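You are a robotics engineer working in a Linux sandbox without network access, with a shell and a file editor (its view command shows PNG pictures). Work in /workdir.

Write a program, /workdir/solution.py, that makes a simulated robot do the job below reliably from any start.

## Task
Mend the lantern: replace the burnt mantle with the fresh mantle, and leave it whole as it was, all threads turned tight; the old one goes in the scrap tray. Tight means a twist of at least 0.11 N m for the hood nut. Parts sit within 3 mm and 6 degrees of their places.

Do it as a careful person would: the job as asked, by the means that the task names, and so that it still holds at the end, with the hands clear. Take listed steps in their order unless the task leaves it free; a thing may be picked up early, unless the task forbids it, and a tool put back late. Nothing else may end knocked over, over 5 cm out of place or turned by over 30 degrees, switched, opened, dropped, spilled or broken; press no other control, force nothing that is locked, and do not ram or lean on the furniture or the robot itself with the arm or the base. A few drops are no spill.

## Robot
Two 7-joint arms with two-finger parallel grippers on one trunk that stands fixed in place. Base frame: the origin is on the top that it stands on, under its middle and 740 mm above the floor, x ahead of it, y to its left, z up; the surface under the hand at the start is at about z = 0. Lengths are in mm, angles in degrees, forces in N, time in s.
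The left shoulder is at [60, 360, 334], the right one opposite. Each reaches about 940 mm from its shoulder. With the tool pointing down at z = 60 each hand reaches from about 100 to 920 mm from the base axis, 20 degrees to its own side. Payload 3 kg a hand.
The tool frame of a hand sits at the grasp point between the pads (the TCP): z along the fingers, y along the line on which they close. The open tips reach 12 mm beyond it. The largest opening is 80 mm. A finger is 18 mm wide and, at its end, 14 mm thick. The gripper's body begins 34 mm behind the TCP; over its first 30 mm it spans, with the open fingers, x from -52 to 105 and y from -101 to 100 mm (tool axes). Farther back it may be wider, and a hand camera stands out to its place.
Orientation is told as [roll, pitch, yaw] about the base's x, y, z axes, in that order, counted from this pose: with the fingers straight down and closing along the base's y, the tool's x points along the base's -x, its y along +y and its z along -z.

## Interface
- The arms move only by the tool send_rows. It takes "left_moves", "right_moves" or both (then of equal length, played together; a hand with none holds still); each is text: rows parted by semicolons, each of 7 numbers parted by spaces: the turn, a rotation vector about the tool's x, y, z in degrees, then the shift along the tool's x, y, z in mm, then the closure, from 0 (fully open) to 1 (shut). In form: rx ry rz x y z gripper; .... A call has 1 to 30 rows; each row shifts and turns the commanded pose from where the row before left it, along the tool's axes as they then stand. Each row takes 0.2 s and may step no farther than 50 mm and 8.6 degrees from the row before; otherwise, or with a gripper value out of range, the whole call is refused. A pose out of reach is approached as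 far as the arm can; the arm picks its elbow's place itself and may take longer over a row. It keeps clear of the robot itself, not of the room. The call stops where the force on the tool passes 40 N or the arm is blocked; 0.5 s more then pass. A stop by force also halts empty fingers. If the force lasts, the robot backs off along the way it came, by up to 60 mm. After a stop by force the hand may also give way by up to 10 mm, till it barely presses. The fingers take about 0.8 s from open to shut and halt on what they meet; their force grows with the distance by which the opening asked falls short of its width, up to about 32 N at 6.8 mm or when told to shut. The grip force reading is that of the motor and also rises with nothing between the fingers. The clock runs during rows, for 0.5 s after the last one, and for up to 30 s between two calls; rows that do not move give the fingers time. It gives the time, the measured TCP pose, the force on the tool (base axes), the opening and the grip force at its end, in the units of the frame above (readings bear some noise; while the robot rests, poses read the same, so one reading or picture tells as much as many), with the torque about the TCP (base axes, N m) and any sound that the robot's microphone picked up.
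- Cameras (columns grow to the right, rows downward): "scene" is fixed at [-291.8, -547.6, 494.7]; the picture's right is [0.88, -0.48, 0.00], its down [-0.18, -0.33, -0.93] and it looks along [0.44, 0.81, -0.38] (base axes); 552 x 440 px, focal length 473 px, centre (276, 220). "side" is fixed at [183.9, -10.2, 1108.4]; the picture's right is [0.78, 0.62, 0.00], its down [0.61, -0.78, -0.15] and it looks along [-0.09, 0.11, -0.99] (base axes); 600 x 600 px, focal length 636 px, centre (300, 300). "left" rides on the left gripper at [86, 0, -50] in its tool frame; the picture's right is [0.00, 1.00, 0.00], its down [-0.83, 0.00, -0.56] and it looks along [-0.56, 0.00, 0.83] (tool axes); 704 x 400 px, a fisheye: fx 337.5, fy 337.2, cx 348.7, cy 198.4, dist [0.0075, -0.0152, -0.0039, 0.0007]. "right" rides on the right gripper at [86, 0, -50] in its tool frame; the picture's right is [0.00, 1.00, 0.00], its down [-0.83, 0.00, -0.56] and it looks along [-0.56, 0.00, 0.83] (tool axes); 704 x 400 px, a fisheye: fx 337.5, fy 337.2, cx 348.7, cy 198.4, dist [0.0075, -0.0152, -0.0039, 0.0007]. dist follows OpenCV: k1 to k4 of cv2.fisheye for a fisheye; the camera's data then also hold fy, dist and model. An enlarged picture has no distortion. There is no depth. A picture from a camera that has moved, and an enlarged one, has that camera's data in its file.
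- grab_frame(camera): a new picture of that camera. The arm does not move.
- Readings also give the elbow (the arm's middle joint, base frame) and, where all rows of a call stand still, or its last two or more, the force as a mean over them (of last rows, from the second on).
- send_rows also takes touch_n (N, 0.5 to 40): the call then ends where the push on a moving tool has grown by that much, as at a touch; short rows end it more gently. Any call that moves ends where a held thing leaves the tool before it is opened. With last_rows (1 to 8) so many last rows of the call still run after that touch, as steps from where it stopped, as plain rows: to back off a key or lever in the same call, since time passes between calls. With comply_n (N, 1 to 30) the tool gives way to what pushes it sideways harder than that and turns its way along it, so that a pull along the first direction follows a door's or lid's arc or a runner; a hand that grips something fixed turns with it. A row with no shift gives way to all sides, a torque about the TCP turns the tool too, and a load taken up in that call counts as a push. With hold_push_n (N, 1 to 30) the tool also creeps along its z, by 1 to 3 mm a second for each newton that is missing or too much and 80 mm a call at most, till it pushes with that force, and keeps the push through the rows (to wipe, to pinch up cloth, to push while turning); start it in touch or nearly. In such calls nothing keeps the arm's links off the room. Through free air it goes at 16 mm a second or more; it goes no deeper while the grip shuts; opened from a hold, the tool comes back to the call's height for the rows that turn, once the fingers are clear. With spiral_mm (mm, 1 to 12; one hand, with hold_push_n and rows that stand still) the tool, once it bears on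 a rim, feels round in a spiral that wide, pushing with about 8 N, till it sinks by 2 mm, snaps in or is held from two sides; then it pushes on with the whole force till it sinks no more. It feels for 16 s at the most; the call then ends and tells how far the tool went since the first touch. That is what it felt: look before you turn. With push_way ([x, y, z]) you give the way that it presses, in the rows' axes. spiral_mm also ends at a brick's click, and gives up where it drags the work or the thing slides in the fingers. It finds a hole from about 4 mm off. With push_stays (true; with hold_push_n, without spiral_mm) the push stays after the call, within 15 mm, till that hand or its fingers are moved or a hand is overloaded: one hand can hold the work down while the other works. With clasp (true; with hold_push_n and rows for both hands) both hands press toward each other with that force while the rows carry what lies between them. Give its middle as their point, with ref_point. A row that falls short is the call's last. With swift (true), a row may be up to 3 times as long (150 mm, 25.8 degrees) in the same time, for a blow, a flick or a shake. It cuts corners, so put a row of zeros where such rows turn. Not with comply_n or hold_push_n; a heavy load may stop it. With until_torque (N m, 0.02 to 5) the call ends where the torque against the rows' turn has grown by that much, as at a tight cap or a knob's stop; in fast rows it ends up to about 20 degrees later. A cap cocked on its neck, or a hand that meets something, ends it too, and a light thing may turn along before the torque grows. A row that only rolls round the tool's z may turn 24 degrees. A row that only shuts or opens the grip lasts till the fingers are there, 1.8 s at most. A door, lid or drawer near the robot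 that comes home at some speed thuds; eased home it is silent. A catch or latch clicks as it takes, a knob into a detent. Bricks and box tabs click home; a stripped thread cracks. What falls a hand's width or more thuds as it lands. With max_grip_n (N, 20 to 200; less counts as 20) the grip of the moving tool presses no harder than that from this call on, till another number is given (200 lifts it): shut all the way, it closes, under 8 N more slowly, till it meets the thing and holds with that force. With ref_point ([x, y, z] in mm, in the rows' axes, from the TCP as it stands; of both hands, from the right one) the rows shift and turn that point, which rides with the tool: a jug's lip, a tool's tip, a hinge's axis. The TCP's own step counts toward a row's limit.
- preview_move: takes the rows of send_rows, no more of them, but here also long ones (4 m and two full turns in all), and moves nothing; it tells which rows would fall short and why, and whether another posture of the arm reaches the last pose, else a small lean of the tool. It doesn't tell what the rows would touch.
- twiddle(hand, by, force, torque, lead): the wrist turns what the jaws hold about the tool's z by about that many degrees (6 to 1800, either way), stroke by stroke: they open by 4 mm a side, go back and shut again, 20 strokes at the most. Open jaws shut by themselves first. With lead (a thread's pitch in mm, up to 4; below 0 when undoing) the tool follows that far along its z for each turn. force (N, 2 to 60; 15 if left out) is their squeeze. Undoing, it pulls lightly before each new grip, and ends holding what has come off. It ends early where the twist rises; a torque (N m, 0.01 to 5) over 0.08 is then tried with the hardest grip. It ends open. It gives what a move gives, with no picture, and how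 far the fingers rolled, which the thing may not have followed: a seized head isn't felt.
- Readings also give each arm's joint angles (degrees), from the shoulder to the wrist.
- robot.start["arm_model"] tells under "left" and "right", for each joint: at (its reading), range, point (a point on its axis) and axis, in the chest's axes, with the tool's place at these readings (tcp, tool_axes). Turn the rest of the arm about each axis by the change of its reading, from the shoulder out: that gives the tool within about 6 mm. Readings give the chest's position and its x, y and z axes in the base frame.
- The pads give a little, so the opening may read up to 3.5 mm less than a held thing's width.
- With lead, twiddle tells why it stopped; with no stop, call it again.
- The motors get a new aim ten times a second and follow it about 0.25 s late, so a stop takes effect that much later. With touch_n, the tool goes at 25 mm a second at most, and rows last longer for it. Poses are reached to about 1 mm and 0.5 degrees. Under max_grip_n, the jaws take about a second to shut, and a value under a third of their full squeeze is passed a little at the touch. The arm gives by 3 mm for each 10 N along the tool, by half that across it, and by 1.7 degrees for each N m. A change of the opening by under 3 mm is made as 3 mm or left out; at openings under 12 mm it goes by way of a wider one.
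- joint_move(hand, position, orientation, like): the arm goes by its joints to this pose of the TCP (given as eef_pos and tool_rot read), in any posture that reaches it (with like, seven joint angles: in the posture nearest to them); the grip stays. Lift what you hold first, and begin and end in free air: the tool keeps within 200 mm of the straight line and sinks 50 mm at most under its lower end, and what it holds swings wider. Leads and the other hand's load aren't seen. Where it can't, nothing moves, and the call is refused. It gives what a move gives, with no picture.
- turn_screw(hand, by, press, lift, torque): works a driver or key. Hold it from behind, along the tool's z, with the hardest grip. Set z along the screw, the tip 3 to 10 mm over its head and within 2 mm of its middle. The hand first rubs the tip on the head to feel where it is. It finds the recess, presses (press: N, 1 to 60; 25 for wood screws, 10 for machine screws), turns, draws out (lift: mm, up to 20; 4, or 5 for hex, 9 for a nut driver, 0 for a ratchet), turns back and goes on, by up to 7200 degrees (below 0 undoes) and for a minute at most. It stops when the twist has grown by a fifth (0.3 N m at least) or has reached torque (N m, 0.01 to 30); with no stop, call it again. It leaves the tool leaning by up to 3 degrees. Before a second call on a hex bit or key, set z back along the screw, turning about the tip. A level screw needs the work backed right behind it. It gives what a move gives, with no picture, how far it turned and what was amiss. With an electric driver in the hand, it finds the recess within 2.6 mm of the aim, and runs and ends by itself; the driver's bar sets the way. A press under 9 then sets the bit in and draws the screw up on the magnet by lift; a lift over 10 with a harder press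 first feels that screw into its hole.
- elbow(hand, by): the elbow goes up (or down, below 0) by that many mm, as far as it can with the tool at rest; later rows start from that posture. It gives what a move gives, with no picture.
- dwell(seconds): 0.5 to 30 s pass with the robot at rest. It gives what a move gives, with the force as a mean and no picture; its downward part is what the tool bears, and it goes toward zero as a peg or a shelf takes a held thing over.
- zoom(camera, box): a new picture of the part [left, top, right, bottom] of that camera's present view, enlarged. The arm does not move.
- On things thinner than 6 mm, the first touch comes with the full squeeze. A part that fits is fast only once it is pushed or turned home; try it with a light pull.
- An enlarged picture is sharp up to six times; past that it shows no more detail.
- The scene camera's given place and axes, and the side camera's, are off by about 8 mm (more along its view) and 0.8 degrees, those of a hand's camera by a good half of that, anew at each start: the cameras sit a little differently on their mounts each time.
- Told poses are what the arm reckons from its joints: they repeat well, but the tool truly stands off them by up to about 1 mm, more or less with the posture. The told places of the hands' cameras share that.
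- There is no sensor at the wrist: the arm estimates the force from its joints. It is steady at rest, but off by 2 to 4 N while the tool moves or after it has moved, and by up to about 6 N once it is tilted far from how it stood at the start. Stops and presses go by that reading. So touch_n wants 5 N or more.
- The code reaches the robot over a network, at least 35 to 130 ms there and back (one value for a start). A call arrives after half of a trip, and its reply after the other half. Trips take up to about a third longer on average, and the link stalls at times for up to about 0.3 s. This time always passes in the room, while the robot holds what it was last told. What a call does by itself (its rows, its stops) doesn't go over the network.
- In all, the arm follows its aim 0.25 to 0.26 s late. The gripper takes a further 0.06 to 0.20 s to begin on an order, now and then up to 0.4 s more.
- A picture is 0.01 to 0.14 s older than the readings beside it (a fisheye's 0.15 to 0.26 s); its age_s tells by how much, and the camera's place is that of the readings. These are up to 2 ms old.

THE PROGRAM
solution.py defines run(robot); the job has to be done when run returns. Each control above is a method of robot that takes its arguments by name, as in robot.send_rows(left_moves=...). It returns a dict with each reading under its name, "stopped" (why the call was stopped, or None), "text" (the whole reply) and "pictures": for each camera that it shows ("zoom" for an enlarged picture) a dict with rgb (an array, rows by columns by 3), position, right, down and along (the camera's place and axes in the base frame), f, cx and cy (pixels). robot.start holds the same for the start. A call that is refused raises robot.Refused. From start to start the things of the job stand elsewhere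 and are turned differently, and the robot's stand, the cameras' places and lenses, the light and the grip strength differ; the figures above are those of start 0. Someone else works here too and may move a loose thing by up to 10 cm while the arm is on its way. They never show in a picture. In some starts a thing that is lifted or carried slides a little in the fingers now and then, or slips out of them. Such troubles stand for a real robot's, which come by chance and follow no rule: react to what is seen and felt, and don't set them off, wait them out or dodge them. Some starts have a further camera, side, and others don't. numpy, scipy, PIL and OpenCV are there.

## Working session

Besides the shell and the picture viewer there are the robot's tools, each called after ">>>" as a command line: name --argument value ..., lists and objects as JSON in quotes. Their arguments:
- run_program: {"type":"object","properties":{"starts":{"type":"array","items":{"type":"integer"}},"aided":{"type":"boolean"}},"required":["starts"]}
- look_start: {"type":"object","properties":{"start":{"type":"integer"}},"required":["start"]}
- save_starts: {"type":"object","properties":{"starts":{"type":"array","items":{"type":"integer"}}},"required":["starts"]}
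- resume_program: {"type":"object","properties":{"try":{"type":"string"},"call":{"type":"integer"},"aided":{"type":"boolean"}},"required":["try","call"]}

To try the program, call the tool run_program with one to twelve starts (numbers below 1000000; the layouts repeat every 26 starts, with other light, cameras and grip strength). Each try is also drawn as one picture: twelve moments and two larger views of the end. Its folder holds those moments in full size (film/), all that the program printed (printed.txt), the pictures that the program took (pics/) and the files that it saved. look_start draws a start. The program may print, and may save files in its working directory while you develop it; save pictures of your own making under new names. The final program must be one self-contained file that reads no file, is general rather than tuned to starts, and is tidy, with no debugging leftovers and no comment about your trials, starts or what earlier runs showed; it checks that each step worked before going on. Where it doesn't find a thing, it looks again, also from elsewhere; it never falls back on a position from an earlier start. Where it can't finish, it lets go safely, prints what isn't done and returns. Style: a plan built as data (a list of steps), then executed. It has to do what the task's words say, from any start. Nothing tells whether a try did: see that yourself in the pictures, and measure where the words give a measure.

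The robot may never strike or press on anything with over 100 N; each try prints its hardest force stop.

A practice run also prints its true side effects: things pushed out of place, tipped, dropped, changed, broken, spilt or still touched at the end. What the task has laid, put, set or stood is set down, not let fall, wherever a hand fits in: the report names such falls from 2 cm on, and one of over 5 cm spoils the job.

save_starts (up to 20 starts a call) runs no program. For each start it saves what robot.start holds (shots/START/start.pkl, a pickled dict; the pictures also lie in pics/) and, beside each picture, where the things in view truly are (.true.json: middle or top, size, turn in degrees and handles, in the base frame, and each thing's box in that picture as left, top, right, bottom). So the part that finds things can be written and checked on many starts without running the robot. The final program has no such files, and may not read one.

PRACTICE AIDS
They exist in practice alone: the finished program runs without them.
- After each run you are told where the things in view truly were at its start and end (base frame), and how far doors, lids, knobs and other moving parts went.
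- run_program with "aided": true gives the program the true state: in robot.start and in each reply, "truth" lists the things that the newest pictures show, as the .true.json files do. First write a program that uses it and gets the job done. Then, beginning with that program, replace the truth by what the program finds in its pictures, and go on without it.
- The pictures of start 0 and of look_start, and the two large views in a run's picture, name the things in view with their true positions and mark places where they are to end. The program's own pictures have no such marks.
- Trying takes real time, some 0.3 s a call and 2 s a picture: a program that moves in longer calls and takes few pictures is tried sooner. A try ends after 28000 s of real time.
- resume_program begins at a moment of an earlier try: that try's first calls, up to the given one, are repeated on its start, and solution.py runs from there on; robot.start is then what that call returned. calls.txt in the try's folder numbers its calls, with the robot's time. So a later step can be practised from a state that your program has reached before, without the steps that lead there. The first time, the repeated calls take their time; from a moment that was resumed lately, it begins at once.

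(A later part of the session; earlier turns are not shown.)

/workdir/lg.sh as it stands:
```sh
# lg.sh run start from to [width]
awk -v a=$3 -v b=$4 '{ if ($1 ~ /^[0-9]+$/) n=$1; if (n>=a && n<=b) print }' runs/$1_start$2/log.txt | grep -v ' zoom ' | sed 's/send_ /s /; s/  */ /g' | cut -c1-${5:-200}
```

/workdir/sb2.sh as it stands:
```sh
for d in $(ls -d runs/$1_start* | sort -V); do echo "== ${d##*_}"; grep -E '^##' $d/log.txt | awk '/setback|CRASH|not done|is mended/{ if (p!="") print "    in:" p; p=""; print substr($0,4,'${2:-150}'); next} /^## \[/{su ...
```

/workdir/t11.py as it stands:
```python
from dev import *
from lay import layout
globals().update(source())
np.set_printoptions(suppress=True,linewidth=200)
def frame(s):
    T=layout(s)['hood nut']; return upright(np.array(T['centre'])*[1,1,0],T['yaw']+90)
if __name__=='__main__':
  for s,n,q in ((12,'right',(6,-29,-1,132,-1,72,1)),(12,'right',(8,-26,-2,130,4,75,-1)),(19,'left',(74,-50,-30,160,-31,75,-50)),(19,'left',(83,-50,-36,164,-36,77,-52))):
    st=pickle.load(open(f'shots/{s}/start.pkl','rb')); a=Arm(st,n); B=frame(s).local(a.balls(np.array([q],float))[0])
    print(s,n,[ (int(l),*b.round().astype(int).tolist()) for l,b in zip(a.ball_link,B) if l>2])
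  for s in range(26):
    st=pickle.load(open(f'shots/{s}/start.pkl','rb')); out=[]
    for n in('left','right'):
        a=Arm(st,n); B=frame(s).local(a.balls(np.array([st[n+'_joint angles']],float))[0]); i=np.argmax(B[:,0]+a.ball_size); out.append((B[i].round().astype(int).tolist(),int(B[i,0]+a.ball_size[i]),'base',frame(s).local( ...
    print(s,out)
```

```bash
cd /workdir && cat src/i_job.py; cat z_dev.py
```

```text
# ---------------------------------------------------------------------------- the job

DODGES = [(1, 0), (-1, 0), (0, 1), (1, 0.4), (-1, -0.4), (0, -1), (1, -0.4), (-1, 0.4)]    # sideways and up
PUSH = 11                     # N down on the nut while it is turned; this keeps the lantern from turning along
TIGHT = 0.11                  # N m


class Job:
    """The steps of the plan. Each goes by what is known of the world, so that it can be tried again."""

    def __init__(self, robot):
        self.crew = Crew(robot)
        self.world, self.finder = self.crew.world, Finder(self.crew)
        self.lantern_shift = np.zeros(3)
        self.unwound = 0.0        # turns of the nut from its seat; each is a millimetre

    # ------------------------------------------------------------------------ where parts may go

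    def spots(self, part, lean=0, drops=(0,)):
        """Poses on the table, or so far above it, for a part that leans by so much; with their costs."""
        world = self.world
        places = world.free_spots(part)
        goals = spread(np.concatenate([places + drop * UP for drop in drops]), turned_round(part.leaning(lean), 30))
        costs = (norm(goals.place - world.poses[LANTERN].place) + norm(goals.place - MIDDLE)) / 500
        for thing in {TRAY, FRESH}.intersection(world.poses) - {part}:
            costs += 2 * np.exp(-(norm(goals.place - world.poses[thing].place) / 130) ** 2)
        return goals, costs + (goals.place[:, 2] - part.leaning(lean).place[2]) / 10

    def seats(self, part):
        """Poses on the lantern; a part that came from it goes back the same way round, if it can."""
        goals = spread(self.world.seat(part).place[None], turned_round(AS_IT_IS, 10))
        return goals, (angle_between(AS_IT_IS, goals) > 1) * float(part in PARTS)

    def tray_places(self):
        tray = self.world.poses[TRAY]
        goals = spread(tray.carry(grid((-22, 0, 22), (-12, 0, 12), (TRAY_FLOOR, TRAY_FLOOR + 8))), turned_round(AS_IT_IS, 10))
        return goals, norm(goals.place - tray.place) / 100 + 0.7 * (goals.place[:, 2] > TRAY_FLOOR + 4)

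    # ------------------------------------------------------------------------ how they may get there

    def offers(self, part, goals, costs):
        source = self.world.pose_of(part)
        sources = in_a_row([source, source @ part.reversed][:1 + (part.two_ended and part.rest_like(source) > 0)])
        by_the_rod = on_lantern(source) or on_lantern(goals).any()
        ways = (part.grips, CENTRED) if by_the_rod else (part.grips + part.table_grips, CENTRED + ONE_SIDED)
        return self.crew.offers(lambda planner: planner.carries(planner.grasps(sources, *ways), goals, costs), part)

    def relays(self, part):
        """Routes that take a part to another spot as it is."""
        return self.offers(part, *self.spots(part, part.rest_like(self.world.pose_of(part))))

    def turnovers(self, part):
        """Routes that set a part on its edge, so that it settles nearer to upright."""
        (grip, lean), sources = part.tipping, self.world.pose_of(part) @ turned_round(AS_IT_IS, 10)
        goals = self.spots(part, lean, (0, 6))
        return self.crew.offers(lambda planner: planner.carries(planner.grasps(sources, [grip]), *goals), part)

    def twists(self):
        nut = in_a_row([self.world.seat(NUT)])
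        with self.world.supposing(stack={part: part.seat for part in PARTS}):
            return self.crew.offers(lambda planner: planner.twists(planner.grasps(nut, NUT.grips[:1])), NUT)

    def lantern_moves(self, shift):
        def routes_by(planner):
            routes = planner.grasps(in_a_row([self.world.poses[LANTERN]]), LANTERN.grips + LANTERN.table_grips)
            routes = replace(routes, goal=routes.source.shifted(shift))
            return planner.sift(routes, [routes.goal @ routes.hold, routes.back_from(routes.goal)]).cheapest_first()

        return self.crew.offers(routes_by, LANTERN)

    def detours(self, part, routes):
        """Routes that bring a part nearer to having some of the `routes()`."""
        if part.tipping and part.rest_like(self.world.pose_of(part)) > 90:
            return self.turnovers(part) or self.relays(part)
        for hand, route in self.relays(part)[:4]:
            with self.world.supposing({part: route.goal}):
                if routes():
                    return [(hand, route)]
        return []

    # ------------------------------------------------------------------------ carrying

    def take(self, part, offers, moves):
        """Looks at a part from close by and grasps it. Gives nothing if it was too far off for the route."""
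        believed = self.world.pose_of(part)
        hand, route = self.crew.approach(offers, lambda r: r.back_from(r.source), lambda r: [r.source @ r.hold, *moves(r)])
        hand.open(route.opening)
        self.finder.confirm(hand, part)
        seen = self.world.pose_of(part)
        if norm(seen.place - believed.place) > 5 or angle_between(seen, believed) > 6:
            return None, None
        route.source = seen @ believed.undone() @ route.source
        hand.move(route.back_from(route.source))
        if hand.move(route.source @ route.hold, stride=5, touch_n=8):
            raise Setback(f"the fingers met something on their way to the {part.name}")
        return hand, route

    def carry(self, part, offers):
        """Takes a part along one of the routes; tells whether it got as far as grasping it."""
        hand, route = self.take(part, offers, lambda r: [r.over(r.source), r.before(r.goal), r.over(r.goal), r.goal @ r.hold])
        if hand is None:
            return False
        hand.shut()
        self.world.stack.pop(part, None)
        self.world.poses.pop(part, None)
        try:
            if abs(hand.read("grip_width") - route.width) > 6:
                hand.open(route.opening)
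                self.world.refuted.append((part, route.source.place))
                raise Setback(f"the fingers did not close on the {part.name}")
            self.deliver(hand, part, route)
        except Setback:
            if hand.holding:
                self.set_aside(hand, part, route)
            raise
        finally:
            if part not in self.world.stack and part not in self.world.poses:
                self.world.poses[part] = upright(self.world.supported(hand.tool.place))
                self.world.lost.add(part)
        return True

    def deliver(self, hand, part, route):
        world, onto_lantern = self.world, on_lantern(route.goal)
        hand.move(route.over(route.source), stride=12)
        hand.move(route.before(route.goal), stride=25)
        target = LANTERN if onto_lantern else TRAY if world.inside(TRAY, route.goal.place) else None
        if target:
            believed = world.poses[target]
            self.finder.confirm(hand, target)
            route.goal = world.poses[target] @ believed.undone() @ route.goal
        hand.move(route.over(route.goal), stride=20)
        self.lower(hand, part, route)
        hand.open(route.opening)
        world.poses[part] = route.goal if target is not TRAY else replace(route.goal, place=world.supported(route.goal.place))
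        hand.move(route.back_from(route.goal), stride=12)
        if onto_lantern:
            self.finder.confirm_seated(hand, part)
        elif abs(lean_of(route.goal) - part.rest_like(route.goal)) > 3:
            world.lost.add(part)
        else:
            self.finder.confirm(hand, part)

    def lower(self, hand, part, route):
        """Lowers the held part till it rests at the goal."""
        for _ in range(3):
            route.hold = self.finder.hold_on(hand, part, route.hold)
            down = route.goal @ route.hold
            height = hand.tool.place[2] - down.place[2]
            hand.move(down.shifted(height * UP))
            if height > 45 and not on_lantern(route.goal):
                hand.move(down.shifted(45 * UP))
            if hand.sink(down.place[2], feel_round=on_lantern(route.goal)):
                return
            hand.move(hand.tool.shifted(8 * UP))
        raise Setback(f"the {part.name} does not go down to its place")

    def set_aside(self, hand, part, route):
        """Puts a part that is still held on a free spot."""
        self.world.bare &= norm(MAP_CELLS - route.goal.place) > 60
        source = in_a_row([hand.tool @ route.hold.undone()])
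        held = replace(route[None], posture=hand.posture[None], source=source)
        for lean in (part.rest_like(source[0]), *part.leans):
            for other in self.crew.planner(hand, part).carries(held, *self.spots(part, lean))[:1]:
                return self.deliver(hand, part, other)

    def bring(self, part, routes, arrived, directly=True):
        """Moves a part till it has `arrived()`: by one of the `routes()`, if need be by detours or after making room."""
        def moves():
            return directly and routes() or self.detours(part, routes)

        for _ in range(8):
            self.finder.need(part)
            if arrived():
                return
            try:
                self.carry(part, moves() or moves())
            except NoWay:
                self.make_room(moves)
        raise Setback(f"the {part.name} does not get to its place")

    def make_room(self, moves):
        """Shifts the lantern to a place at which there are easy `moves()` and the nut can be turned."""
        world, home, choices = self.world, self.world.poses[LANTERN], []
        shifts = np.concatenate([length * compass(np.arange(0, 360, 20)) for length in (40, 80, 125)])
        for shift in sorted(filter(world.lantern_can_shift, shifts), key=lambda shift: norm(home.place + shift - MIDDLE)):
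            with world.supposing({LANTERN: home.shifted(shift)}):
                offers = self.twists() and moves()
            if offers and self.lantern_moves(shift):
                choices.append((offers[0][1].cost + norm(shift) / 200, shift))
                if choices[-1][0] < 2 + 0.7 * len(choices):
                    break
        if not choices:
            raise Setback("there is no room to work in")
        self.shift_lantern(min(choices, key=lambda choice: choice[0])[1])

    def shift_lantern(self, shift):
        """Takes the lantern by its top and moves it just above the table."""
        world = self.world
        hand, route = self.take(LANTERN, self.lantern_moves(shift), lambda r: [r.goal @ r.hold])
        if hand:
            grasp = route.source @ route.hold
            hand.shut(200)
            try:
                hand.move(grasp.shifted(4 * UP), grasp.shifted(shift + 4 * UP), grasp.shifted(shift - 0.5 * UP), stride=6)
            finally:
                moved = (hand.tool.place - grasp.place) * [1, 1, 0]
                self.lantern_shift += moved
                world.poses[LANTERN] = world.poses[LANTERN].shifted(moved)
                hand.open(route.opening)
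            hand.move(route.back_from(world.poses[LANTERN]), stride=12)
            self.finder.confirm(hand, LANTERN)

    # ------------------------------------------------------------------------ turning the nut

    def face_nut(self):
        """Brings an open hand over the nut, with room for the strokes."""
        hand, route = self.crew.approach(self.twists(), lambda r: r.back_from(r.source), lambda r: [
            rolled(r.source @ r.hold, share * STROKE) for share in (0, -0.5, 0, 0.5)])
        hand.open(route.opening)
        return hand, route

    def grip_nut(self, hand, route, stroke):
        """Grips the nut with the hand rolled back by half of a stroke."""
        grasp = rolled(self.world.pose_of(NUT) @ route.hold, -stroke / 2)
        hand.roll(turn_vector((hand.tool.undone() @ grasp).frame)[2])
        hand.move(grasp, stride=12)
        hand.shut(200)
        if abs(hand.read("grip_width") - route.width) > 5:
            raise Setback("the fingers did not close on the nut")

    def turn_nut(self, hand, angle):
        hand.roll(angle, hold_push_n=PUSH)
        self.unwound -= angle / 360
        self.world.stack[NUT] = NUT.seat + np.clip(self.unwound, 0, NUT.thread)

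    def release_nut(self, hand, route):
        hand.open(route.opening)
        hand.move(hand.tool.shifted(4.5 * UP))

    def check_nut(self, hand, route):
        """Draws back to look at the nut; its height corrects the count of turns if the two differ much."""
        back = route.back_from(self.world.pose_of(NUT))
        hand.move(hand.tool.shifted((back.place - hand.tool.place) * UP), back, stride=15)
        rise = self.finder.nut_rise(hand)
        if abs(rise - np.clip(self.unwound, 0, NUT.thread)) > 1.3:
            self.unwound = rise

    def wind(self, hand, route, goal):
        """Turns the nut till it is `goal` turns from its seat."""
        for _ in range(8):
            self.check_nut(hand, route)
            angle = (self.unwound - goal) * 360
            if abs(angle) < 20:
                return
            count = int(np.ceil(abs(angle) / STROKE))
            for _ in range(min(count, 8)):
                self.grip_nut(hand, route, angle / count)
                self.turn_nut(hand, angle / count)
                self.release_nut(hand, route)
        raise Setback("the nut does not follow its thread")

    def feels_tight(self, twists, widths):
        """Whether the twist has risen, or has begun to force the fingers apart.

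        Single readings are rough, so more is asked of them the earlier they come."""
        needed = np.interp(self.unwound, (-0.4, -0.25, -0.1, 0.2), (TIGHT, 1.5 * TIGHT, 1.5 * TIGHT, 2.5 * TIGHT))
        forced_apart = self.unwound < -0.15 and min(widths[-2:]) > np.median(widths[:25]) + 0.35
        return len(twists) > 25 and (np.mean(twists[-10:]) > np.median(twists[:-12]) + needed or forced_apart)

    # ------------------------------------------------------------------------ the steps

    def draw_in(self, hand):
        """Draws a hand in towards its shoulder. Behind a twig of the hedge it feels along for the twig's end."""
        dodges = cycle(DODGES)
        aside, up = next(dodges)
        for _ in range(50):
            outward = (hand.tool.place - hand.arm.base) * [1, 1, 0]
            way = unit(outward)
            if norm(outward) < 410 or hand.grope(400 * way - outward):
                return
            hand.grope(8 * way)
            step = 35 * (aside * np.cross(UP, way) + up * UP)
            if hand.tool.place[2] + step[2] < 330 or not hand.grope(step):
                aside, up = next(dodges)
        raise Setback(f"the {hand.name} hand is caught on something")

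    def raise_arms(self):
        """Draws the hands in and then up, never farther out than they stand."""
        for hand in self.crew.hands:
            self.draw_in(hand)
        for hand in self.crew.hands:
            hand.move(hand.arm.tool(hand.arm.tall[None])[0].shifted(-60 * UP))
            hand.swing(hand.arm.tall)

    def overlook(self):
        self.finder.overlook()
        self.finder.need(LANTERN)

    def calibrate(self, name):
        self.finder.need(LANTERN)
        self.finder.calibrate(next(hand for hand in self.crew.hands if hand.name == name))

    def look_round(self):
        self.finder.look_round()

    def clear_way(self):
        """Makes sure, while the table is still empty, that the nut can be turned and the fresh mantle put on."""
        def routes():
            with self.world.supposing(stack={}):
                return self.offers(FRESH, *self.seats(FRESH))

        if not self.twists():
            self.make_room(self.twists)
        self.bring(FRESH, routes, routes, directly=False)

    def unscrew(self):
        self.finder.need(LANTERN)
        self.wind(*self.face_nut(), NUT.thread + 1.5)

    def take_off(self, part):
        self.bring(part, lambda: self.offers(part, *self.spots(part)), lambda: not on_lantern(self.world.pose_of(part)))

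    def scrap(self, part):
        def in_tray():
            pose = self.world.pose_of(part)
            return not on_lantern(pose) and self.world.inside(TRAY, pose.place + pose.axis * part.shape.height / 2)

        self.finder.need(TRAY)
        self.bring(part, lambda: self.offers(part, *self.tray_places()), in_tray)

    def put_on(self, part):
        self.bring(part, lambda: self.offers(part, *self.seats(part)), lambda: part in self.world.stack)

    def tighten(self):
        """Winds the nut down to a turn from its seat, and then feels the twist in small steps."""
        self.finder.need(LANTERN)
        hand, route = self.face_nut()
        self.unwound = min(self.unwound, NUT.thread)
        self.wind(hand, route, 1)
        twists, widths, tight = [], [], False
        while not tight and self.unwound > -1.3:
            self.grip_nut(hand, route, 64)
            for _ in range(8):
                self.turn_nut(hand, 8)
                twists.append(-hand.read("moment") @ hand.tool.axis)
                widths.append(hand.read("grip_width"))
                if tight := self.feels_tight(twists, widths):
                    break
            self.release_nut(hand, route)
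        self.unwound = 0.0
        self.check_nut(hand, route)
        if self.unwound or not tight:
            raise Setback("the nut is not tight")

    def put_lantern_back(self):
        for share in (1, 1, 0.8, 0.6):
            shift = -share * self.lantern_shift
            if norm(self.lantern_shift) > 8 and self.world.lantern_can_shift(shift):
                with suppress(NoWay):
                    self.shift_lantern(shift)
        if norm(self.lantern_shift) > 45:
            raise Setback("the lantern is not back in its place")

    def let_go(self):
        """Opens the hands, setting down first what they still hold, and draws them back from the work."""
        for hand in self.crew.hands:
            if hand.holding:
                hand.move(hand.tool.shifted((15 - hand.tool.place[2]) * UP), stride=3, touch_n=6)
            if hand.closure == 1:
                hand.open(hand.read("grip_width") + 12)
            if hand.tool.place[2] < 250:
                hand.move(hand.tool @ upright(-45 * UP), stride=10)

    def find_lost(self):
        for thing in (LANTERN, TRAY, *SMALL_THINGS):
            if thing in self.world.lost:
                self.finder.need(thing)

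    def withdraw(self):
        self.crew.withdraw()


PLAN = [
    ("raise the arms", Job.raise_arms),
    ("look over the table", Job.overlook),
    ("calibrate the left camera", Job.calibrate, "left"),
    ("calibrate the right camera", Job.calibrate, "right"),
    ("find the other things", Job.look_round),
    ("clear the way for the fresh mantle", Job.clear_way),
    ("unscrew the nut", Job.unscrew),
    ("take off the nut", Job.take_off, NUT),
    ("take off the hood", Job.take_off, HOOD),
    ("take off the guard", Job.take_off, GUARD),
    ("take off the globe", Job.take_off, GLOBE),
    ("put the burnt mantle in the scrap tray", Job.scrap, BURNT),
    ("put on the fresh mantle", Job.put_on, FRESH),
    ("put on the globe", Job.put_on, GLOBE),
    ("put on the guard", Job.put_on, GUARD),
    ("put on the hood", Job.put_on, HOOD),
    ("put on the nut", Job.put_on, NUT),
    ("tighten the nut", Job.tighten),
    ("put the lantern back where it stood", Job.put_lantern_back),
    ("withdraw the hands", Job.withdraw),
]
TRIES = 6


def attempt(action, *arguments):
    try:
        action(*arguments)
    except Setback as setback:
        print(f"  setback: {setback}")
        return False
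    return True


def run(robot):
    job = Job(robot)
    for number, (what, step, *arguments) in enumerate(PLAN):
        print(what)
        for _ in range(TRIES):
            if attempt(step, job, *arguments):
                break
            attempt(job.let_go)
            attempt(job.find_lost)
        else:
            attempt(job.withdraw)
            print("not done:", "; ".join(entry[0] for entry in PLAN[number:]))
            return
    print("the lantern is mended")


# ---- dev only
import pickle as _pickle, time as _time, traceback as _tb
_log = open("log.txt", "w"); _S = {"n": 0, "truth": {}, "t": 0.0, "fits": []}
def _w(*a):
    _log.write(" ".join(str(x) for x in a) + "\n"); _log.flush()
def _f(v, d=1):
    return "(" + ",".join(f"{x:.{d}f}" for x in np.ravel(v)) + ")"
def print(*a):
    _w("##", f"[{_S['n']} t{_S['t']:.0f} r{(_time.time()-_T0)/60:.0f}]", *a)
    if "setback" in str(a[0]):
        _S["sb"] = _S.get("sb", 0) + 1
        if _S["sb"] >= DEV_SETBACKS: raise _Quit
class _Quit(Exception): pass
_T0 = _time.time()
_call = Hand.call
def _logged(self, control, **k):
    _S["n"] += 1
    try:
        r = _call(self, control, **k)
    except Setback as e:
        _w(_S["n"], self.name, control, "REFUSED", e); raise
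    _S["t"] = r.get("time", _S["t"])
    if "truth" in r:
        tr = r["truth"]
        _S["truth"] = {t["name"]: t for t in (tr if isinstance(tr, list) else tr.get("things", []))}
    if control == "preview_move" and "every row" not in r["text"]:
        _S.setdefault("short", []).append(dict(hand=self.name, q=self.posture, other=_S["job"].crew.other(self).posture, rows=k[self.name + "_moves"], text=r["text"]))
    if control in ("zoom", "grab_frame"):
        _w(_S["n"], self.name, control, k.get("box", ""))
    elif control == "preview_move":
        _w(_S["n"], self.name, control, r["text"][:200].replace("\n", " "))
    else:
        rows = k.get(self.name + "_moves", "")
        _w(_S["n"], self.name, control[:5], f"t{_S['t']:.0f}", "r%d" % (rows.count(";") + 1), {a: b for a, b in k.items() if a in ("touch_n", "hold_push_n", "max_grip_n")} or "",
           _f(self.tool.place), "h%.0f t%.0f" % (facing(self.tool.frame) % 360, np.degrees(np.arccos(np.clip(-self.tool.axis[2], -1, 1)))), "F", _f(self.read("force")), "M", _f(self.read("moment"), 2),
           "w%.1f" % self.read("grip_width"), "q", _f(self.posture, 0) if control == "joint_move" else "", r["stopped"] or "", *[l for l in r["text"].split("\n") if "sound" in l.lower() or "heard" in l.lower()])
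    return r
Hand.call = _logged
_NAMES = {"hood": "lantern hood", "guard": "globe guard", "globe": "lantern globe"}
_refine = refine
def refine(view, shape, pose, freedom, *a, **k):
    out, score = _refine(view, shape, pose, freedom, *a, **k)
    thing = next((t for t in (NUT, HOOD, GUARD, GLOBE, FRESH, TRAY, BLOCK, LEAFLET) if t.shape is shape), LANTERN)
    names = ["fresh mantle", "burnt mantle"] if thing is FRESH else [_NAMES.get(thing.name, thing.name)]
    mid = out.place + out.axis * shape.height / 2
    tr = [_S["truth"][n] for n in names if n in _S["truth"]]
    tr = min(tr, key=lambda t: norm(np.array(t["centre"]) - mid)) if tr else None
    if len(k.get("blurs", "xxx")) > 2: _w("   fit", _S["n"], thing.name, "foot", _f(out.place), "ax", _f(out.axis, 2), "yaw%.0f" % heading_of(out.frame[:, 0]), "moved", _f(out.place - pose.place), "score %.2f" % score,
       ("ERR " + _f(mid - tr["centre"]) + " tilt%s" % tr.get("tilt")) if tr else "")
    _S["fits"].append(dict(n=_S["n"], thing=thing.name, pose=(out.place, out.frame), start=(pose.place, pose.frame), score=score, camera=(view.camera.place, view.camera.frame),
                           stack={p.name: h for p, h in _S["job"].world.stack.items()}, truth=_S["truth"], freedom=freedom, args=a))
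    return out, score
_cal = Finder.calibrate
def _calibrate(self, hand):
    _cal(self, hand); _w("## camera error", hand.name, _f(hand.camera_error.place), _f(turn_vector(hand.camera_error.frame), 2), "lantern", _f(self.world.poses[LANTERN].place))
Finder.calibrate = _calibrate
_ph = World.place_hedge
def _place_hedge(self, views):
    _ph(self, views); _w("## hedge", [("%.0f" % h.gaps(self.poses[LANTERN].place + 300 * UP), "%.0f" % heading_of(h.pose.frame[:, 0])) for h in self.hedge] if LANTERN in self.poses else "no lantern")
World.place_hedge = _place_hedge
_init = Job.__init__
def _jobinit(self, robot):
    _init(self, robot); _S["job"] = self
Job.__init__ = _jobinit
_approach = Crew.approach
def _appr(self, offers, *a):
    hand, route = _approach(self, offers, *a)
    tool = route.source @ route.hold
    _w("   route", hand.name, "of", len(offers), "cost %.2f" % route.cost, "src", _f(route.source.place, 0), "goal", _f(route.goal.place, 0), "open %.0f" % route.opening, "h%.0f t%.0f" % (facing(tool.frame) % 360, np.degrees(np.arccos(np.clip(-tool.axis[2], -1, 1)))), "lift", route.lift)
    return hand, route
Crew.approach = _appr
_run = run
def run(robot):
    import builtins
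    if DEV_STEPS: del PLAN[DEV_STEPS:]
    try:
        _run(robot)
    except _Quit: pass
    except Exception:
        _w("## CRASH", _tb.format_exc()); builtins.print(_tb.format_exc()[-500:])
    finally:
        w = _S["job"].world
        _w("## world", {t.name: _f(p.place) for t, p in w.poses.items()}, {t.name: h for t, h in w.stack.items()}, "cpu %.0f" % _time.process_time())
        _pickle.dump(dict(fits=_S["fits"], short=_S.get("short", []), stack={t.name: h for t, h in w.stack.items()}, bare=w.bare, aside=w.uncharted.aside, poses={t.name: (p.place, p.frame) for t, p in w.poses.items()}), open("fits.pkl", "wb"))
        _log.close()
        lines = [l for l in open("log.txt") if l.startswith("##")]
        builtins.print("setbacks", sum("setback" in l for l in lines), lines[-2][:150])
```

```bash
cd /workdir && ./sb2.sh 036 170; ./lg.sh 036 11 295 330 230
```

```text
== start0
    in: clear the way for the fresh mantle
[121 t274 r16]   setback: the lantern is not where it was expected
[132 t306 r17]   setback: the right arm stopped: out of reach
[158 t392 r22]   setback: the right arm stopped: out of reach
[183 t478 r27]   setback: the right arm stopped: out of reach
[208 t564 r32]   setback: the right arm stopped: out of reach
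[235 t654 r36]   setback: the right arm stopped: out of reach
== start2
    in: tighten the nut
[822 t1196 r41]   setback: the nut is not tight
[1020 t1378 r47]   setback: the nut is not tight
    in: put the lantern back where it stood
[1159 t1524 r51]   setback: the right arm stopped: stopped in row 3 (right hand): the force on the tool passed its limit at 46 N (the readings are from after the stop); t
    in: withdraw the hands
[1166 t1538 r51] the lantern is mended
== start4
    in: take off the nut
[291 t445 r18]   setback: the right arm stopped: stopped in row 8 (right hand): the arm was blocked (upper arm on something outside); the commanded pose is now the measur
[292 t449 r18]   setback: the right arm stopped: stopped in row 8 (right hand): the arm was blocked (upper arm on something outside); the commanded pose is now the measur
[394 t550 r24]   setback: the hood nut was not found
[468 t616 r29]   setback: the hood nut was not found
[479 t681 r31]   setback: the right arm finds no way to its rest
[479 t681 r31]   setback: the right arm finds no way to its rest
== start7
    in: withdraw the hands
[682 t1007 r38] the lantern is mended
== start9
    in: put on the globe
[398 t648 r21]   setback: the globe is not where it was expected
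    in: put the lantern back where it stood
[717 t1068 r36]   setback: the lantern is not back in its place
[717 t1068 r36]   setback: the lantern is not back in its place
[717 t1068 r36]   setback: the lantern is not back in its place
[717 t1068 r36]   setback: the lantern is not back in its place
[717 t1068 r36]   setback: the lantern is not back in its place
== start11
    in: take off the guard
[311 t511 r17]   setback: the left arm stopped: stopped in row 7 (left hand): the held thing left the tool; the commanded pose is now the measured one
[619 t869 r38]   setback: the guard was not found
[927 t1283 r51]   setback: the guard was not found
[1235 t1699 r65]   setback: the guard was not found
[1535 t2082 r77]   setback: the guard was not found
[1818 t2395 r88]   setback: the guard was not found
== start12
    in: put on the fresh mantle
[456 t852 r32]   setback: the left arm finds no way to its rest
[457 t856 r32]   setback: the left arm finds no way to its rest
[458 t861 r32]   setback: the left arm finds no way to its rest
[459 t865 r33]   setback: the left arm finds no way to its rest
[460 t868 r33]   setback: the left arm finds no way to its rest
[460 t868 r33]   setback: the left arm finds no way to its rest
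== start16
    in: put on the hood
[480 t819 r31]   setback: the fingers did not close on the hood
    in: withdraw the hands
[758 t1150 r41] the lantern is mended
== start18
    in: tighten the nut
[694 t987 r34]   setback: the nut is not tight
    in: withdraw the hands
[809 t1098 r37] the lantern is mended
== start19
    in: take off the nut
[320 t447 r18]   setback: the right arm stopped: stopped in row 3 (right hand): the held thing left the tool; the commanded pose is now the measured one
    in: put on the fresh mantle
[408 t596 r22]   setback: joint_move was refused: it found no way there; nothing moved
[410 t602 r22]   setback: the right arm did not get to its posture: None
    in: put on the guard
[467 t710 r24]   setback: the guard is not where it was expected
    in: withdraw the hands
[782 t1131 r39] the lantern is mended
== start22
    in: take off the guard
[299 t482 r18]   setback: the guard is not seen in the fingers
    in: take off the globe
[373 t569 r22]   setback: the right arm stopped: stopped in row 5 (right hand): the held thing left the tool; the commanded pose is now the measured one
    in: put on the guard
[466 t739 r32]   setback: there is no room to work in
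[467 t771 r36]   setback: there is no room to work in
[467 t771 r40]   setback: there is no room to work in
[467 t771 r44]   setback: there is no room to work in
== start23
    in: clear the way for the fresh mantle
[123 t218 r8]   setback: the left arm stopped: stopped in row 9 (left hand): the held thing left the tool; the commanded pose is now the measured one
    in: withdraw the hands
[750 t1133 r39] the lantern is mended
295 left s t478 r4 (349.7,-330.4,68.1) h0 t2 F (0.2,0.5,0.3) M (-0.12,0.03,0.05) w33.3 q 
296 left s t482 r20 {'touch_n': 6} (350.3,-331.3,22.4) h360 t2 F (-0.5,0.4,0.6) M (-0.17,0.10,0.17) w33.3 q stopped in row 20 (left hand): the force on the tool changed by as much as was asked; the commanded pose now lies on the r
297 left s t483 r1 (349.8,-329.8,22.4) h360 t2 F (-0.6,0.2,0.1) M (-0.09,-0.01,0.16) w49.4 q 
298 left s t485 r6 (346.7,-331.4,87.5) h360 t2 F (-0.5,-0.1,-1.6) M (-0.09,-0.01,0.04) w49.4 q 
 fit 299 hood foot (349.6,-329.9,0.7) ax (0.00,0.00,1.00) yaw-30 moved (-0.4,0.1,0.7) score 0.49 ERR (1.6,1.1,0.7) tilt0
 fit 299 hood foot (357.5,-331.8,22.1) ax (-0.00,-0.00,-1.00) yaw-30 moved (-0.5,0.2,0.1) score 0.17 ERR (9.5,-0.8,0.1) tilt0
## [299 t485 r16] take off the guard
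300 left joint t491 r1 (265.1,-181.6,153.1) h47 t26 F (0.5,-1.1,-1.6) M (-0.01,-0.09,-0.03) w49.4 q (60,31,16,101,-22,73,-51) 
301 left joint t493 r1 (198.2,13.2,233.1) h100 t40 F (1.1,-1.4,-1.0) M (0.02,0.02,-0.01) w49.4 q (71,3,-0,130,-5,87,-7) 
302 left preview_move every row is in reach
 route left of 12 cost 3.57 src (191,56,129) goal (470,0,0) open 76 h100 t40 lift 70.0
303 left s t494 r1 (198.2,13.0,232.9) h100 t40 F (1.0,-1.4,-1.1) M (0.03,0.02,-0.01) w75.4 q 
 fit 304 lantern foot (189.7,56.5,-0.3) ax (0.00,0.00,1.00) yaw0 moved (-0.9,0.0,-0.3) score 0.43 
305 left s t496 r1 (198.0,12.9,232.9) h100 t40 F (0.7,-1.0,-1.5) M (0.04,0.05,-0.06) w75.4 q 
306 left s t499 r14 {'touch_n': 8} (189.8,53.1,183.4) h100 t40 F (-0.4,-0.7,1.6) M (-0.15,-0.20,-0.06) w75.4 q 
307 left s t501 r1 {'max_grip_n': 20} (189.9,53.1,183.5) h100 t40 F (-0.3,-0.7,1.8) M (-0.15,-0.21,-0.06) w59.0 q 
308 left s t504 r10 (189.6,54.8,294.1) h100 t40 F (1.7,-0.2,-1.7) M (-0.03,0.23,-0.09) w59.0 q 
309 left s t506 r13 (291.2,2.6,231.9) h73 t39 F (-0.2,-3.2,-3.0) M (0.00,-0.07,-0.03) w42.4 q stopped in row 7 (left hand): the force on the tool passed its limit at 51 N (the readings are from after the stop); the commanded pose 
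310 left s t508 r6 (289.2,3.5,294.9) h73 t39 F (-0.1,-0.6,-3.6) M (0.14,-0.02,-0.12) w41.3 q 
311 left s t511 r12 (351.7,-98.4,210.8) h57 t40 F (-1.6,-1.3,-1.1) M (0.02,0.01,-0.15) w4.4 q stopped in row 7 (left hand): the held thing left the tool; the commanded pose is now the measured one
## [311 t511 r17] setback: the left arm stopped: stopped in row 7 (left hand): the held thing left the tool; the commanded pose is now the measured one
312 left s t512 r1 (351.4,-98.5,210.4) h57 t40 F (-1.8,-1.4,-1.2) M (-0.03,0.05,-0.12) w16.6 q 
313 left s t513 r5 (336.9,-122.4,245.8) h57 t40 F (-0.2,-0.2,-2.8) M (0.09,-0.07,-0.01) w16.6 q 
314 left joint t515 r1 (351.5,-98.3,269.7) h100 t20 F (-0.3,-1.6,-2.5) M (0.17,0.00,-0.18) w16.4 q (58,14,1,108,-7,78,-17) 
 route left of 12 cost 0.09 src (352,-98,270) goal (352,-98,270) open 80 h100 t20 lift 0.0
315 left grab_frame 
 fit 316 guard foot (350.2,-103.2,-0.2) ax (0.00,0.00,1.00) yaw0 moved (0.5,-0.8,-0.2) score 0.02 ERR (19.2,-4.2,-221.2) tilt62
```

```bash
cd /workdir && ls runs/036_start11 runs/036_start11/film | head -40; ./lg.sh 036 4 278 300 220
```

```text
runs/036_start11:
calls.txt
film
film.png
fits.pkl
log.txt
pics
printed.txt
solution.py

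runs/036_start11/film:
00_0s.png
01_57s.png
02_139s.png
03_226s.png
04_346s.png
05_654s.png
06_806s.png
07_1105s.png
08_1360s.png
09_1673s.png
10_2281s.png
11_2411s.png
278 right s t424 r5 (227.8,8.9,297.1) h339 t0 F (0.4,0.9,-0.6) M (-0.20,-0.03,-0.14) w40.6 q 
279 right s t426 r9 (229.5,9.3,296.2) h280 t0 F (0.4,-0.4,-0.7) M (0.18,-0.07,-0.01) w40.6 q 
 fit 280 lantern foot (228.1,10.0,0.5) ax (0.00,0.00,1.00) yaw0 moved (-0.5,0.5,0.5) score 0.32 
 fit 281 hood nut foot (228.3,9.4,215.2) ax (0.00,0.00,1.00) yaw0 moved (0.2,-0.5,0.7) score 0.58 ERR (-0.7,1.4,0.2) tilt0
## [281 t426 r17] take off the nut
282 left joint t432 r1 (-65.1,564.5,804.2) h301 t6 F (2.7,2.0,-1.9) M (-0.16,0.20,0.02) w80.0 q (-115,-12,-4,48,-1,150,1) 
283 right joint t434 r1 (228.0,10.0,296.6) h250 t0 F (0.1,0.3,0.0) M (-0.01,-0.06,-0.05) w40.6 q (12,-35,51,146,30,62,-28) 
284 right preview_move every row is in reach
 route right of 12 cost 3.20 src (228,10,215) goal (410,240,0) open 40 h250 t0 lift 70.0
285 right s t435 r1 (228.4,10.1,296.1) h250 t0 F (-0.1,0.6,-0.1) M (-0.08,-0.11,-0.04) w40.6 q 
 fit 286 lantern foot (228.2,10.1,-0.4) ax (0.00,0.00,1.00) yaw0 moved (0.0,0.2,-0.4) score 0.37 
287 right s t436 r1 (228.4,10.1,296.1) h250 t0 F (-0.1,0.6,0.0) M (-0.08,-0.11,-0.04) w40.6 q 
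288 right s t440 r13 {'touch_n': 8} (228.3,10.1,231.6) h250 t0 F (-0.8,0.8,0.4) M (-0.06,-0.04,-0.01) w40.6 q 
289 right s t441 r1 {'max_grip_n': 20} (228.4,10.2,231.8) h250 t0 F (2.3,1.2,0.6) M (-0.02,-0.07,0.02) w23.8 q 
290 right s t442 r3 (227.8,10.1,256.5) h250 t0 F (0.2,-0.2,-0.2) M (0.06,0.10,-0.17) w23.8 q 
291 right s t445 r16 (321.2,113.4,192.7) h238 t0 F (-0.5,0.6,0.5) M (-0.01,-0.10,-0.02) w23.8 q stopped in row 8 (right hand): the arm was blocked (upper arm on something outside); the commanded pose is now the measured 
## [291 t445 r18] setback: the right arm stopped: stopped in row 8 (right hand): the arm was blocked (upper arm on something outside); the commanded pose is now the measured one
292 right s t449 r30 {'touch_n': 6} (321.9,113.3,176.0) h238 t1 F (-0.1,0.0,0.9) M (0.04,-0.01,-0.02) w23.8 q stopped in row 8 (right hand): the arm was blocked (upper arm on something outside); the commanded pose is now
## [292 t449 r18] setback: the right arm stopped: stopped in row 8 (right hand): the arm was blocked (upper arm on something outside); the commanded pose is now the measured one
293 left joint t450 r1 (-64.9,564.4,804.3) h301 t6 F (1.6,1.6,-2.8) M (-0.15,0.18,-0.08) w80.0 q (-115,-12,-4,48,-1,150,2) 
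294 left joint t450 r1 (-64.9,564.4,804.3) h301 t6 F (1.6,1.6,-2.8) M (-0.15,0.19,-0.08) w80.0 q (-115,-12,-4,48,-1,150,2) 
295 right joint t452 r1 (347.9,29.0,238.6) h264 t33 F (0.1,0.1,-0.5) M (0.03,0.03,-0.09) w23.8 q (8,-3,54,138,-41,51,10) 
296 right joint t454 r1 (263.2,84.3,567.4) h246 t25 F (0.5,0.0,0.3) M (0.04,0.05,-0.22) w23.8 q (44,-8,29,93,-20,100,5) 
297 right joint t456 r1 (86.9,-121.4,804.4) h264 t6 F (0.2,0.1,0.1) M (-0.13,0.05,-0.04) w23.8 q (78,-12,3,48,1,150,-1) 
298 right joint t458 r1 (321.2,113.2,469.4) h280 t34 F (-0.5,-1.3,0.4) M (0.11,-0.07,-0.15) w23.8 q (68,17,1,75,-19,117,-35) 
299 right joint t460 r1 (320.8,113.4,269.7) h280 t34 F (0.3,-0.2,0.6) M (0.06,-0.07,0.04) w23.8 q (65,20,3,100,-18,90,-27) 
 route right of 12 cost 0.09 src (321,113,270) goal (321,113,270) open 80 h280 t34 lift 0.0
300 right grab_frame 
```

```bash
cd /workdir && ./lg.sh 036 12 425 461 220; cat off.py why.py t33.py
```

```text
425 left s t776 r1 (373.2,-265.2,88.2) h320 t7 F (1.2,0.0,1.1) M (-0.05,0.15,-0.10) w39.8 q 
426 left s t779 r13 {'touch_n': 8} (378.8,-269.5,23.6) h320 t7 F (-0.3,0.4,2.0) M (-0.14,-0.18,0.01) w39.8 q 
427 left s t781 r1 {'max_grip_n': 20} (379.6,-270.0,23.6) h320 t7 F (0.3,0.9,1.4) M (-0.14,-0.05,-0.06) w24.9 q 
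428 left s t783 r6 (379.1,-269.5,94.1) h320 t7 F (-0.1,-0.4,-0.3) M (-0.10,-0.14,0.07) w24.9 q 
429 left s t784 r5 (297.5,-269.1,95.3) h290 t7 F (0.5,-1.0,0.6) M (0.10,-0.02,-0.27) w24.9 q 
430 left s t786 r4 (319.0,-329.6,93.6) h290 t7 F (-0.2,-0.4,0.7) M (0.07,-0.05,0.02) w24.9 q 
 fit 431 fresh mantle foot (320.0,-330.5,69.5) ax (-0.01,0.00,1.00) yaw30 moved (0.8,-0.5,0.9) score 0.66 ERR (-0.2,0.6,-0.5) tilt0
432 left s t787 r1 (319.4,-329.2,93.5) h290 t7 F (-0.9,-1.2,1.4) M (0.00,-0.16,0.07) w24.9 q 
433 left s t788 r1 (318.6,-328.9,69.2) h290 t7 F (-0.1,-1.6,2.4) M (0.09,-0.09,-0.13) w24.9 q 
434 left s t792 r20 {'touch_n': 6} (318.9,-329.2,23.8) h290 t7 F (0.3,1.0,6.8) M (0.04,-0.07,0.03) w24.9 q 
435 left s t794 r1 (319.1,-329.3,23.7) h290 t7 F (0.3,-1.0,2.2) M (0.04,-0.22,0.13) w39.8 q 
436 left s t796 r6 (316.7,-320.9,86.1) h290 t6 F (0.7,-0.4,0.7) M (0.05,0.06,-0.10) w39.8 q 
 fit 437 fresh mantle foot (319.6,-330.4,-0.3) ax (0.00,0.00,1.00) yaw30 moved (-0.4,-0.4,-0.3) score 0.59 ERR (-0.4,-0.4,-0.3) tilt0
438 right joint t827 r1 (-64.7,-564.5,804.2) h59 t6 F (1.2,-0.8,-1.0) M (-0.04,-0.08,0.13) w39.5 q (-115,-12,-4,48,-2,150,2) 
439 left joint t828 r1 (316.7,-313.6,87.8) h280 t14 F (-0.9,-0.1,1.5) M (0.03,-0.31,-0.11) w39.8 q (32,55,43,93,-51,37,-163) 
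440 left preview_move every row is in reach
 route left of 1 cost 5.32 src (320,-330,-0) goal (29,-175,3) open 40 h280 t14 lift 70.0
441 left s t829 r1 (316.5,-313.8,87.7) h280 t14 F (-0.9,-0.1,1.6) M (0.03,-0.31,-0.11) w39.8 q 
 fit 442 fresh mantle foot (319.7,-329.9,-1.0) ax (0.00,0.00,1.00) yaw30 moved (0.1,0.5,-0.7) score 0.54 ERR (-0.3,0.1,-1.0) tilt0
443 left s t830 r1 (316.4,-313.8,86.5) h280 t14 F (-0.9,0.3,1.7) M (0.05,-0.04,-0.04) w39.8 q 
444 left s t833 r13 {'touch_n': 8} (319.2,-329.3,23.3) h280 t14 F (-0.1,-1.3,1.7) M (0.02,-0.03,0.08) w39.8 q 
445 left s t835 r1 {'max_grip_n': 20} (319.3,-329.2,23.4) h280 t14 F (-0.2,-1.3,1.9) M (0.03,-0.02,0.07) w24.9 q 
446 left s t837 r6 (320.3,-328.7,94.7) h280 t14 F (0.2,-0.6,0.8) M (0.18,-0.09,-0.09) w24.9 q 
447 left s t840 r13 (79.2,-132.7,97.0) h220 t14 F (-0.7,0.2,2.0) M (-0.09,-0.10,0.00) w24.9 q 
 fit 448 scrap tray foot (19.8,-194.9,-0.5) ax (0.00,0.00,1.00) yaw70 moved (0.6,0.8,0.8) score 0.67 ERR (-0.2,0.1,-0.5) tilt0
449 left s t842 r4 (26.7,-173.7,98.6) h220 t14 F (0.4,-0.8,1.1) M (0.02,-0.09,-0.13) w24.9 q 
 fit 450 fresh mantle foot (27.0,-173.8,74.0) ax (0.01,0.01,1.00) yaw-30 moved (1.1,0.5,0.3) score 0.55 ERR (0.2,0.3,-1.0) tilt0
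451 left s t843 r1 (27.5,-174.5,98.6) h221 t14 F (-0.4,-0.5,1.2) M (0.02,-0.16,0.02) w24.9 q 
452 left s t844 r1 (26.4,-173.8,72.7) h220 t14 F (-0.6,0.4,1.4) M (0.03,-0.26,-0.04) w24.9 q 
453 left s t849 r20 {'touch_n': 6} (26.5,-173.8,28.0) h220 t14 F (0.0,0.7,2.3) M (-0.19,-0.11,-0.15) w24.9 q stopped in row 20 (left hand): the force on the tool changed by as much as was asked; the commanded pose now li
454 left s t850 r1 (26.4,-173.8,27.9) h220 t14 F (-0.2,0.4,1.7) M (-0.19,-0.12,-0.15) w39.8 q 
455 left s t852 r6 (38.8,-164.0,91.5) h220 t14 F (0.0,0.7,0.0) M (-0.15,-0.22,-0.22) w39.8 q 
 fit 456 fresh mantle foot (26.5,-174.0,2.7) ax (0.00,0.00,1.00) yaw-30 moved (1.4,0.2,-1.3) score 0.70 ERR (0.5,-0.0,-1.3) tilt0
## [456 t852 r32] put on the fresh mantle
## [456 t852 r32] setback: the left arm finds no way to its rest
457 left s t856 r5 (46.5,-157.7,134.7) h220 t14 F (0.1,-0.4,-0.6) M (-0.12,-0.25,-0.19) w39.8 q 
## [457 t856 r32] setback: the left arm finds no way to its rest
458 left s t861 r5 (54.6,-151.1,179.3) h220 t14 F (0.1,0.0,0.8) M (-0.15,-0.06,-0.13) w39.8 q 
## [458 t861 r32] setback: the left arm finds no way to its rest
459 left s t865 r5 (62.8,-143.9,222.2) h220 t14 F (0.5,-0.1,0.5) M (-0.21,-0.08,-0.08) w39.8 q 
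## [459 t865 r33] setback: the left arm finds no way to its rest
460 left s t868 r5 (70.9,-137.5,266.3) h220 t14 F (-0.2,0.2,0.2) M (-0.07,-0.15,-0.22) w39.8 q 
## [460 t868 r33] setback: the left arm finds no way to its rest
## [460 t868 r33] setback: the left arm finds no way to its rest
## world {'lantern': '(181.3,18.2,0.0)', 'leaflet': '(453.9,201.7,1.5)', 'mantle block': '(130.3,199.8,0.3)', 'scrap tray': '(19.8,-194.9,-0.5)', 'fresh mantle': '(152.9,254.8,-0.6)', 'hood nut': '(348.7,120.4,-0.6)', 'h
from t11 import *
import time
class R:
    class Refused(Exception): pass
def offline(d):
    s=int(d.split('start')[1]); r=R(); r.start=pickle.load(open(f'shots/{s%26}/start.pkl','rb')); job=Job(r); w=job.world
    D=pickle.load(open(d+'/fits.pkl','rb')); N={t.name:t for t in (LANTERN,TRAY,BLOCK,LEAFLET,*SMALL_THINGS)}
    w.poses={N[k]:Pose(*v) for k,v in D['poses'].items()}; F=frame(s%26)
    w.stack={N[k]:v for k,v in D['stack'].items()} if 'stack' in D else {p:p.seat for p in PARTS if p not in w.poses}
    w.hedge=[Solid(F@upright((1362,0,0)),0,3000,(1000,3000))]; w.chart(D['bare'])
    job.crew.choose_rests()
    for h in job.crew.hands: h.calibrated=True; h.readings[h.name+'_joint angles']=h.arm.rest
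    return job,D
from off import *
_p=Route.passing
def passing(self,rooms):
    out=_p(self,rooms)
    if VERB[0]: print('     %d->%d'%(len(self.cost),len(out.cost)),'ok by column',(rooms>ROOM_AT_WORK[:rooms.shape[1]]).sum(0).tolist(),end=';')
    return out
VERB=[1]; Route.passing=passing
def near(P,q):
    a=P.arm; B=a.balls(q[None])[0]; H=a.tool(q[None])[0].carry(HAND_POINTS); out=[]
    for i,s in enumerate(P.solids):
        g=s.gaps(B)-a.ball_size; j=g.argmin() if 0 else np.flatnonzero(a.ball_link>1)[g[a.ball_link>1].argmin()]; at=getattr(s,'pose',AS_IT_IS).place.round().astype(int).tolist()
        out+=[(round(g[j]),'ball%d/l%d'%(j,a.ball_link[j]),i,at),(round(s.gaps(H).min()),'hand',i,at)]
    own=(3,5,6,7,8) if a.name=='left' else (4,9,10,11,12)
    return sorted(o for o in out if not(o[2] in own and o[1].endswith('l2')))[:3]
from t20 import *
def sim(s,seed=0):
    job=tw(s); w=job.world; w.random=np.random.default_rng(seed); log=[]; t=time.time()
    job.finder.need=lambda p:None
    def carry(part,offers):
        if not offers: raise NoWay('x')
        h,r=offers[0]; log.append('%s:%s%.1f'%(part.name[:5],h.name[0],r.cost)+('' if on_lantern(r.goal) else '>%d,%d'%tuple(r.goal.place[:2])))
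        w.stack.pop(part,None); w.poses.pop(part,None)
        if on_lantern(r.goal): w.stack[part]=part.seat
        else: w.poses[part]=r.goal
    def shift(sh):
        of=job.lantern_moves(sh)
        if not of: raise NoWay('x')
        log.append('SHIFT%d,%d'%tuple(sh[:2])); w.poses[LANTERN]=w.poses[LANTERN].shifted(sh); job.lantern_shift+=sh
    job.carry,job.shift_lantern=carry,shift
    try:
        for what,step,*a in PLAN[5:-1]:
            if step in(Job.unscrew,Job.tighten): log.append('tw'+best(job.twists())); continue
            step(job,*a)
            if step is Job.clear_way:
                log.append('[%.0fs]'%(time.time()-t))
                if SHORT: break
    except Setback as e: log.append('FAIL '+str(e))
    print(s,' '.join(log),'%.0fs'%(time.time()-t),flush=True)
SHORT=int(sys.argv[1])
for s in sys.argv[2:]: sim(int(s)%26,int(s)//26)
```

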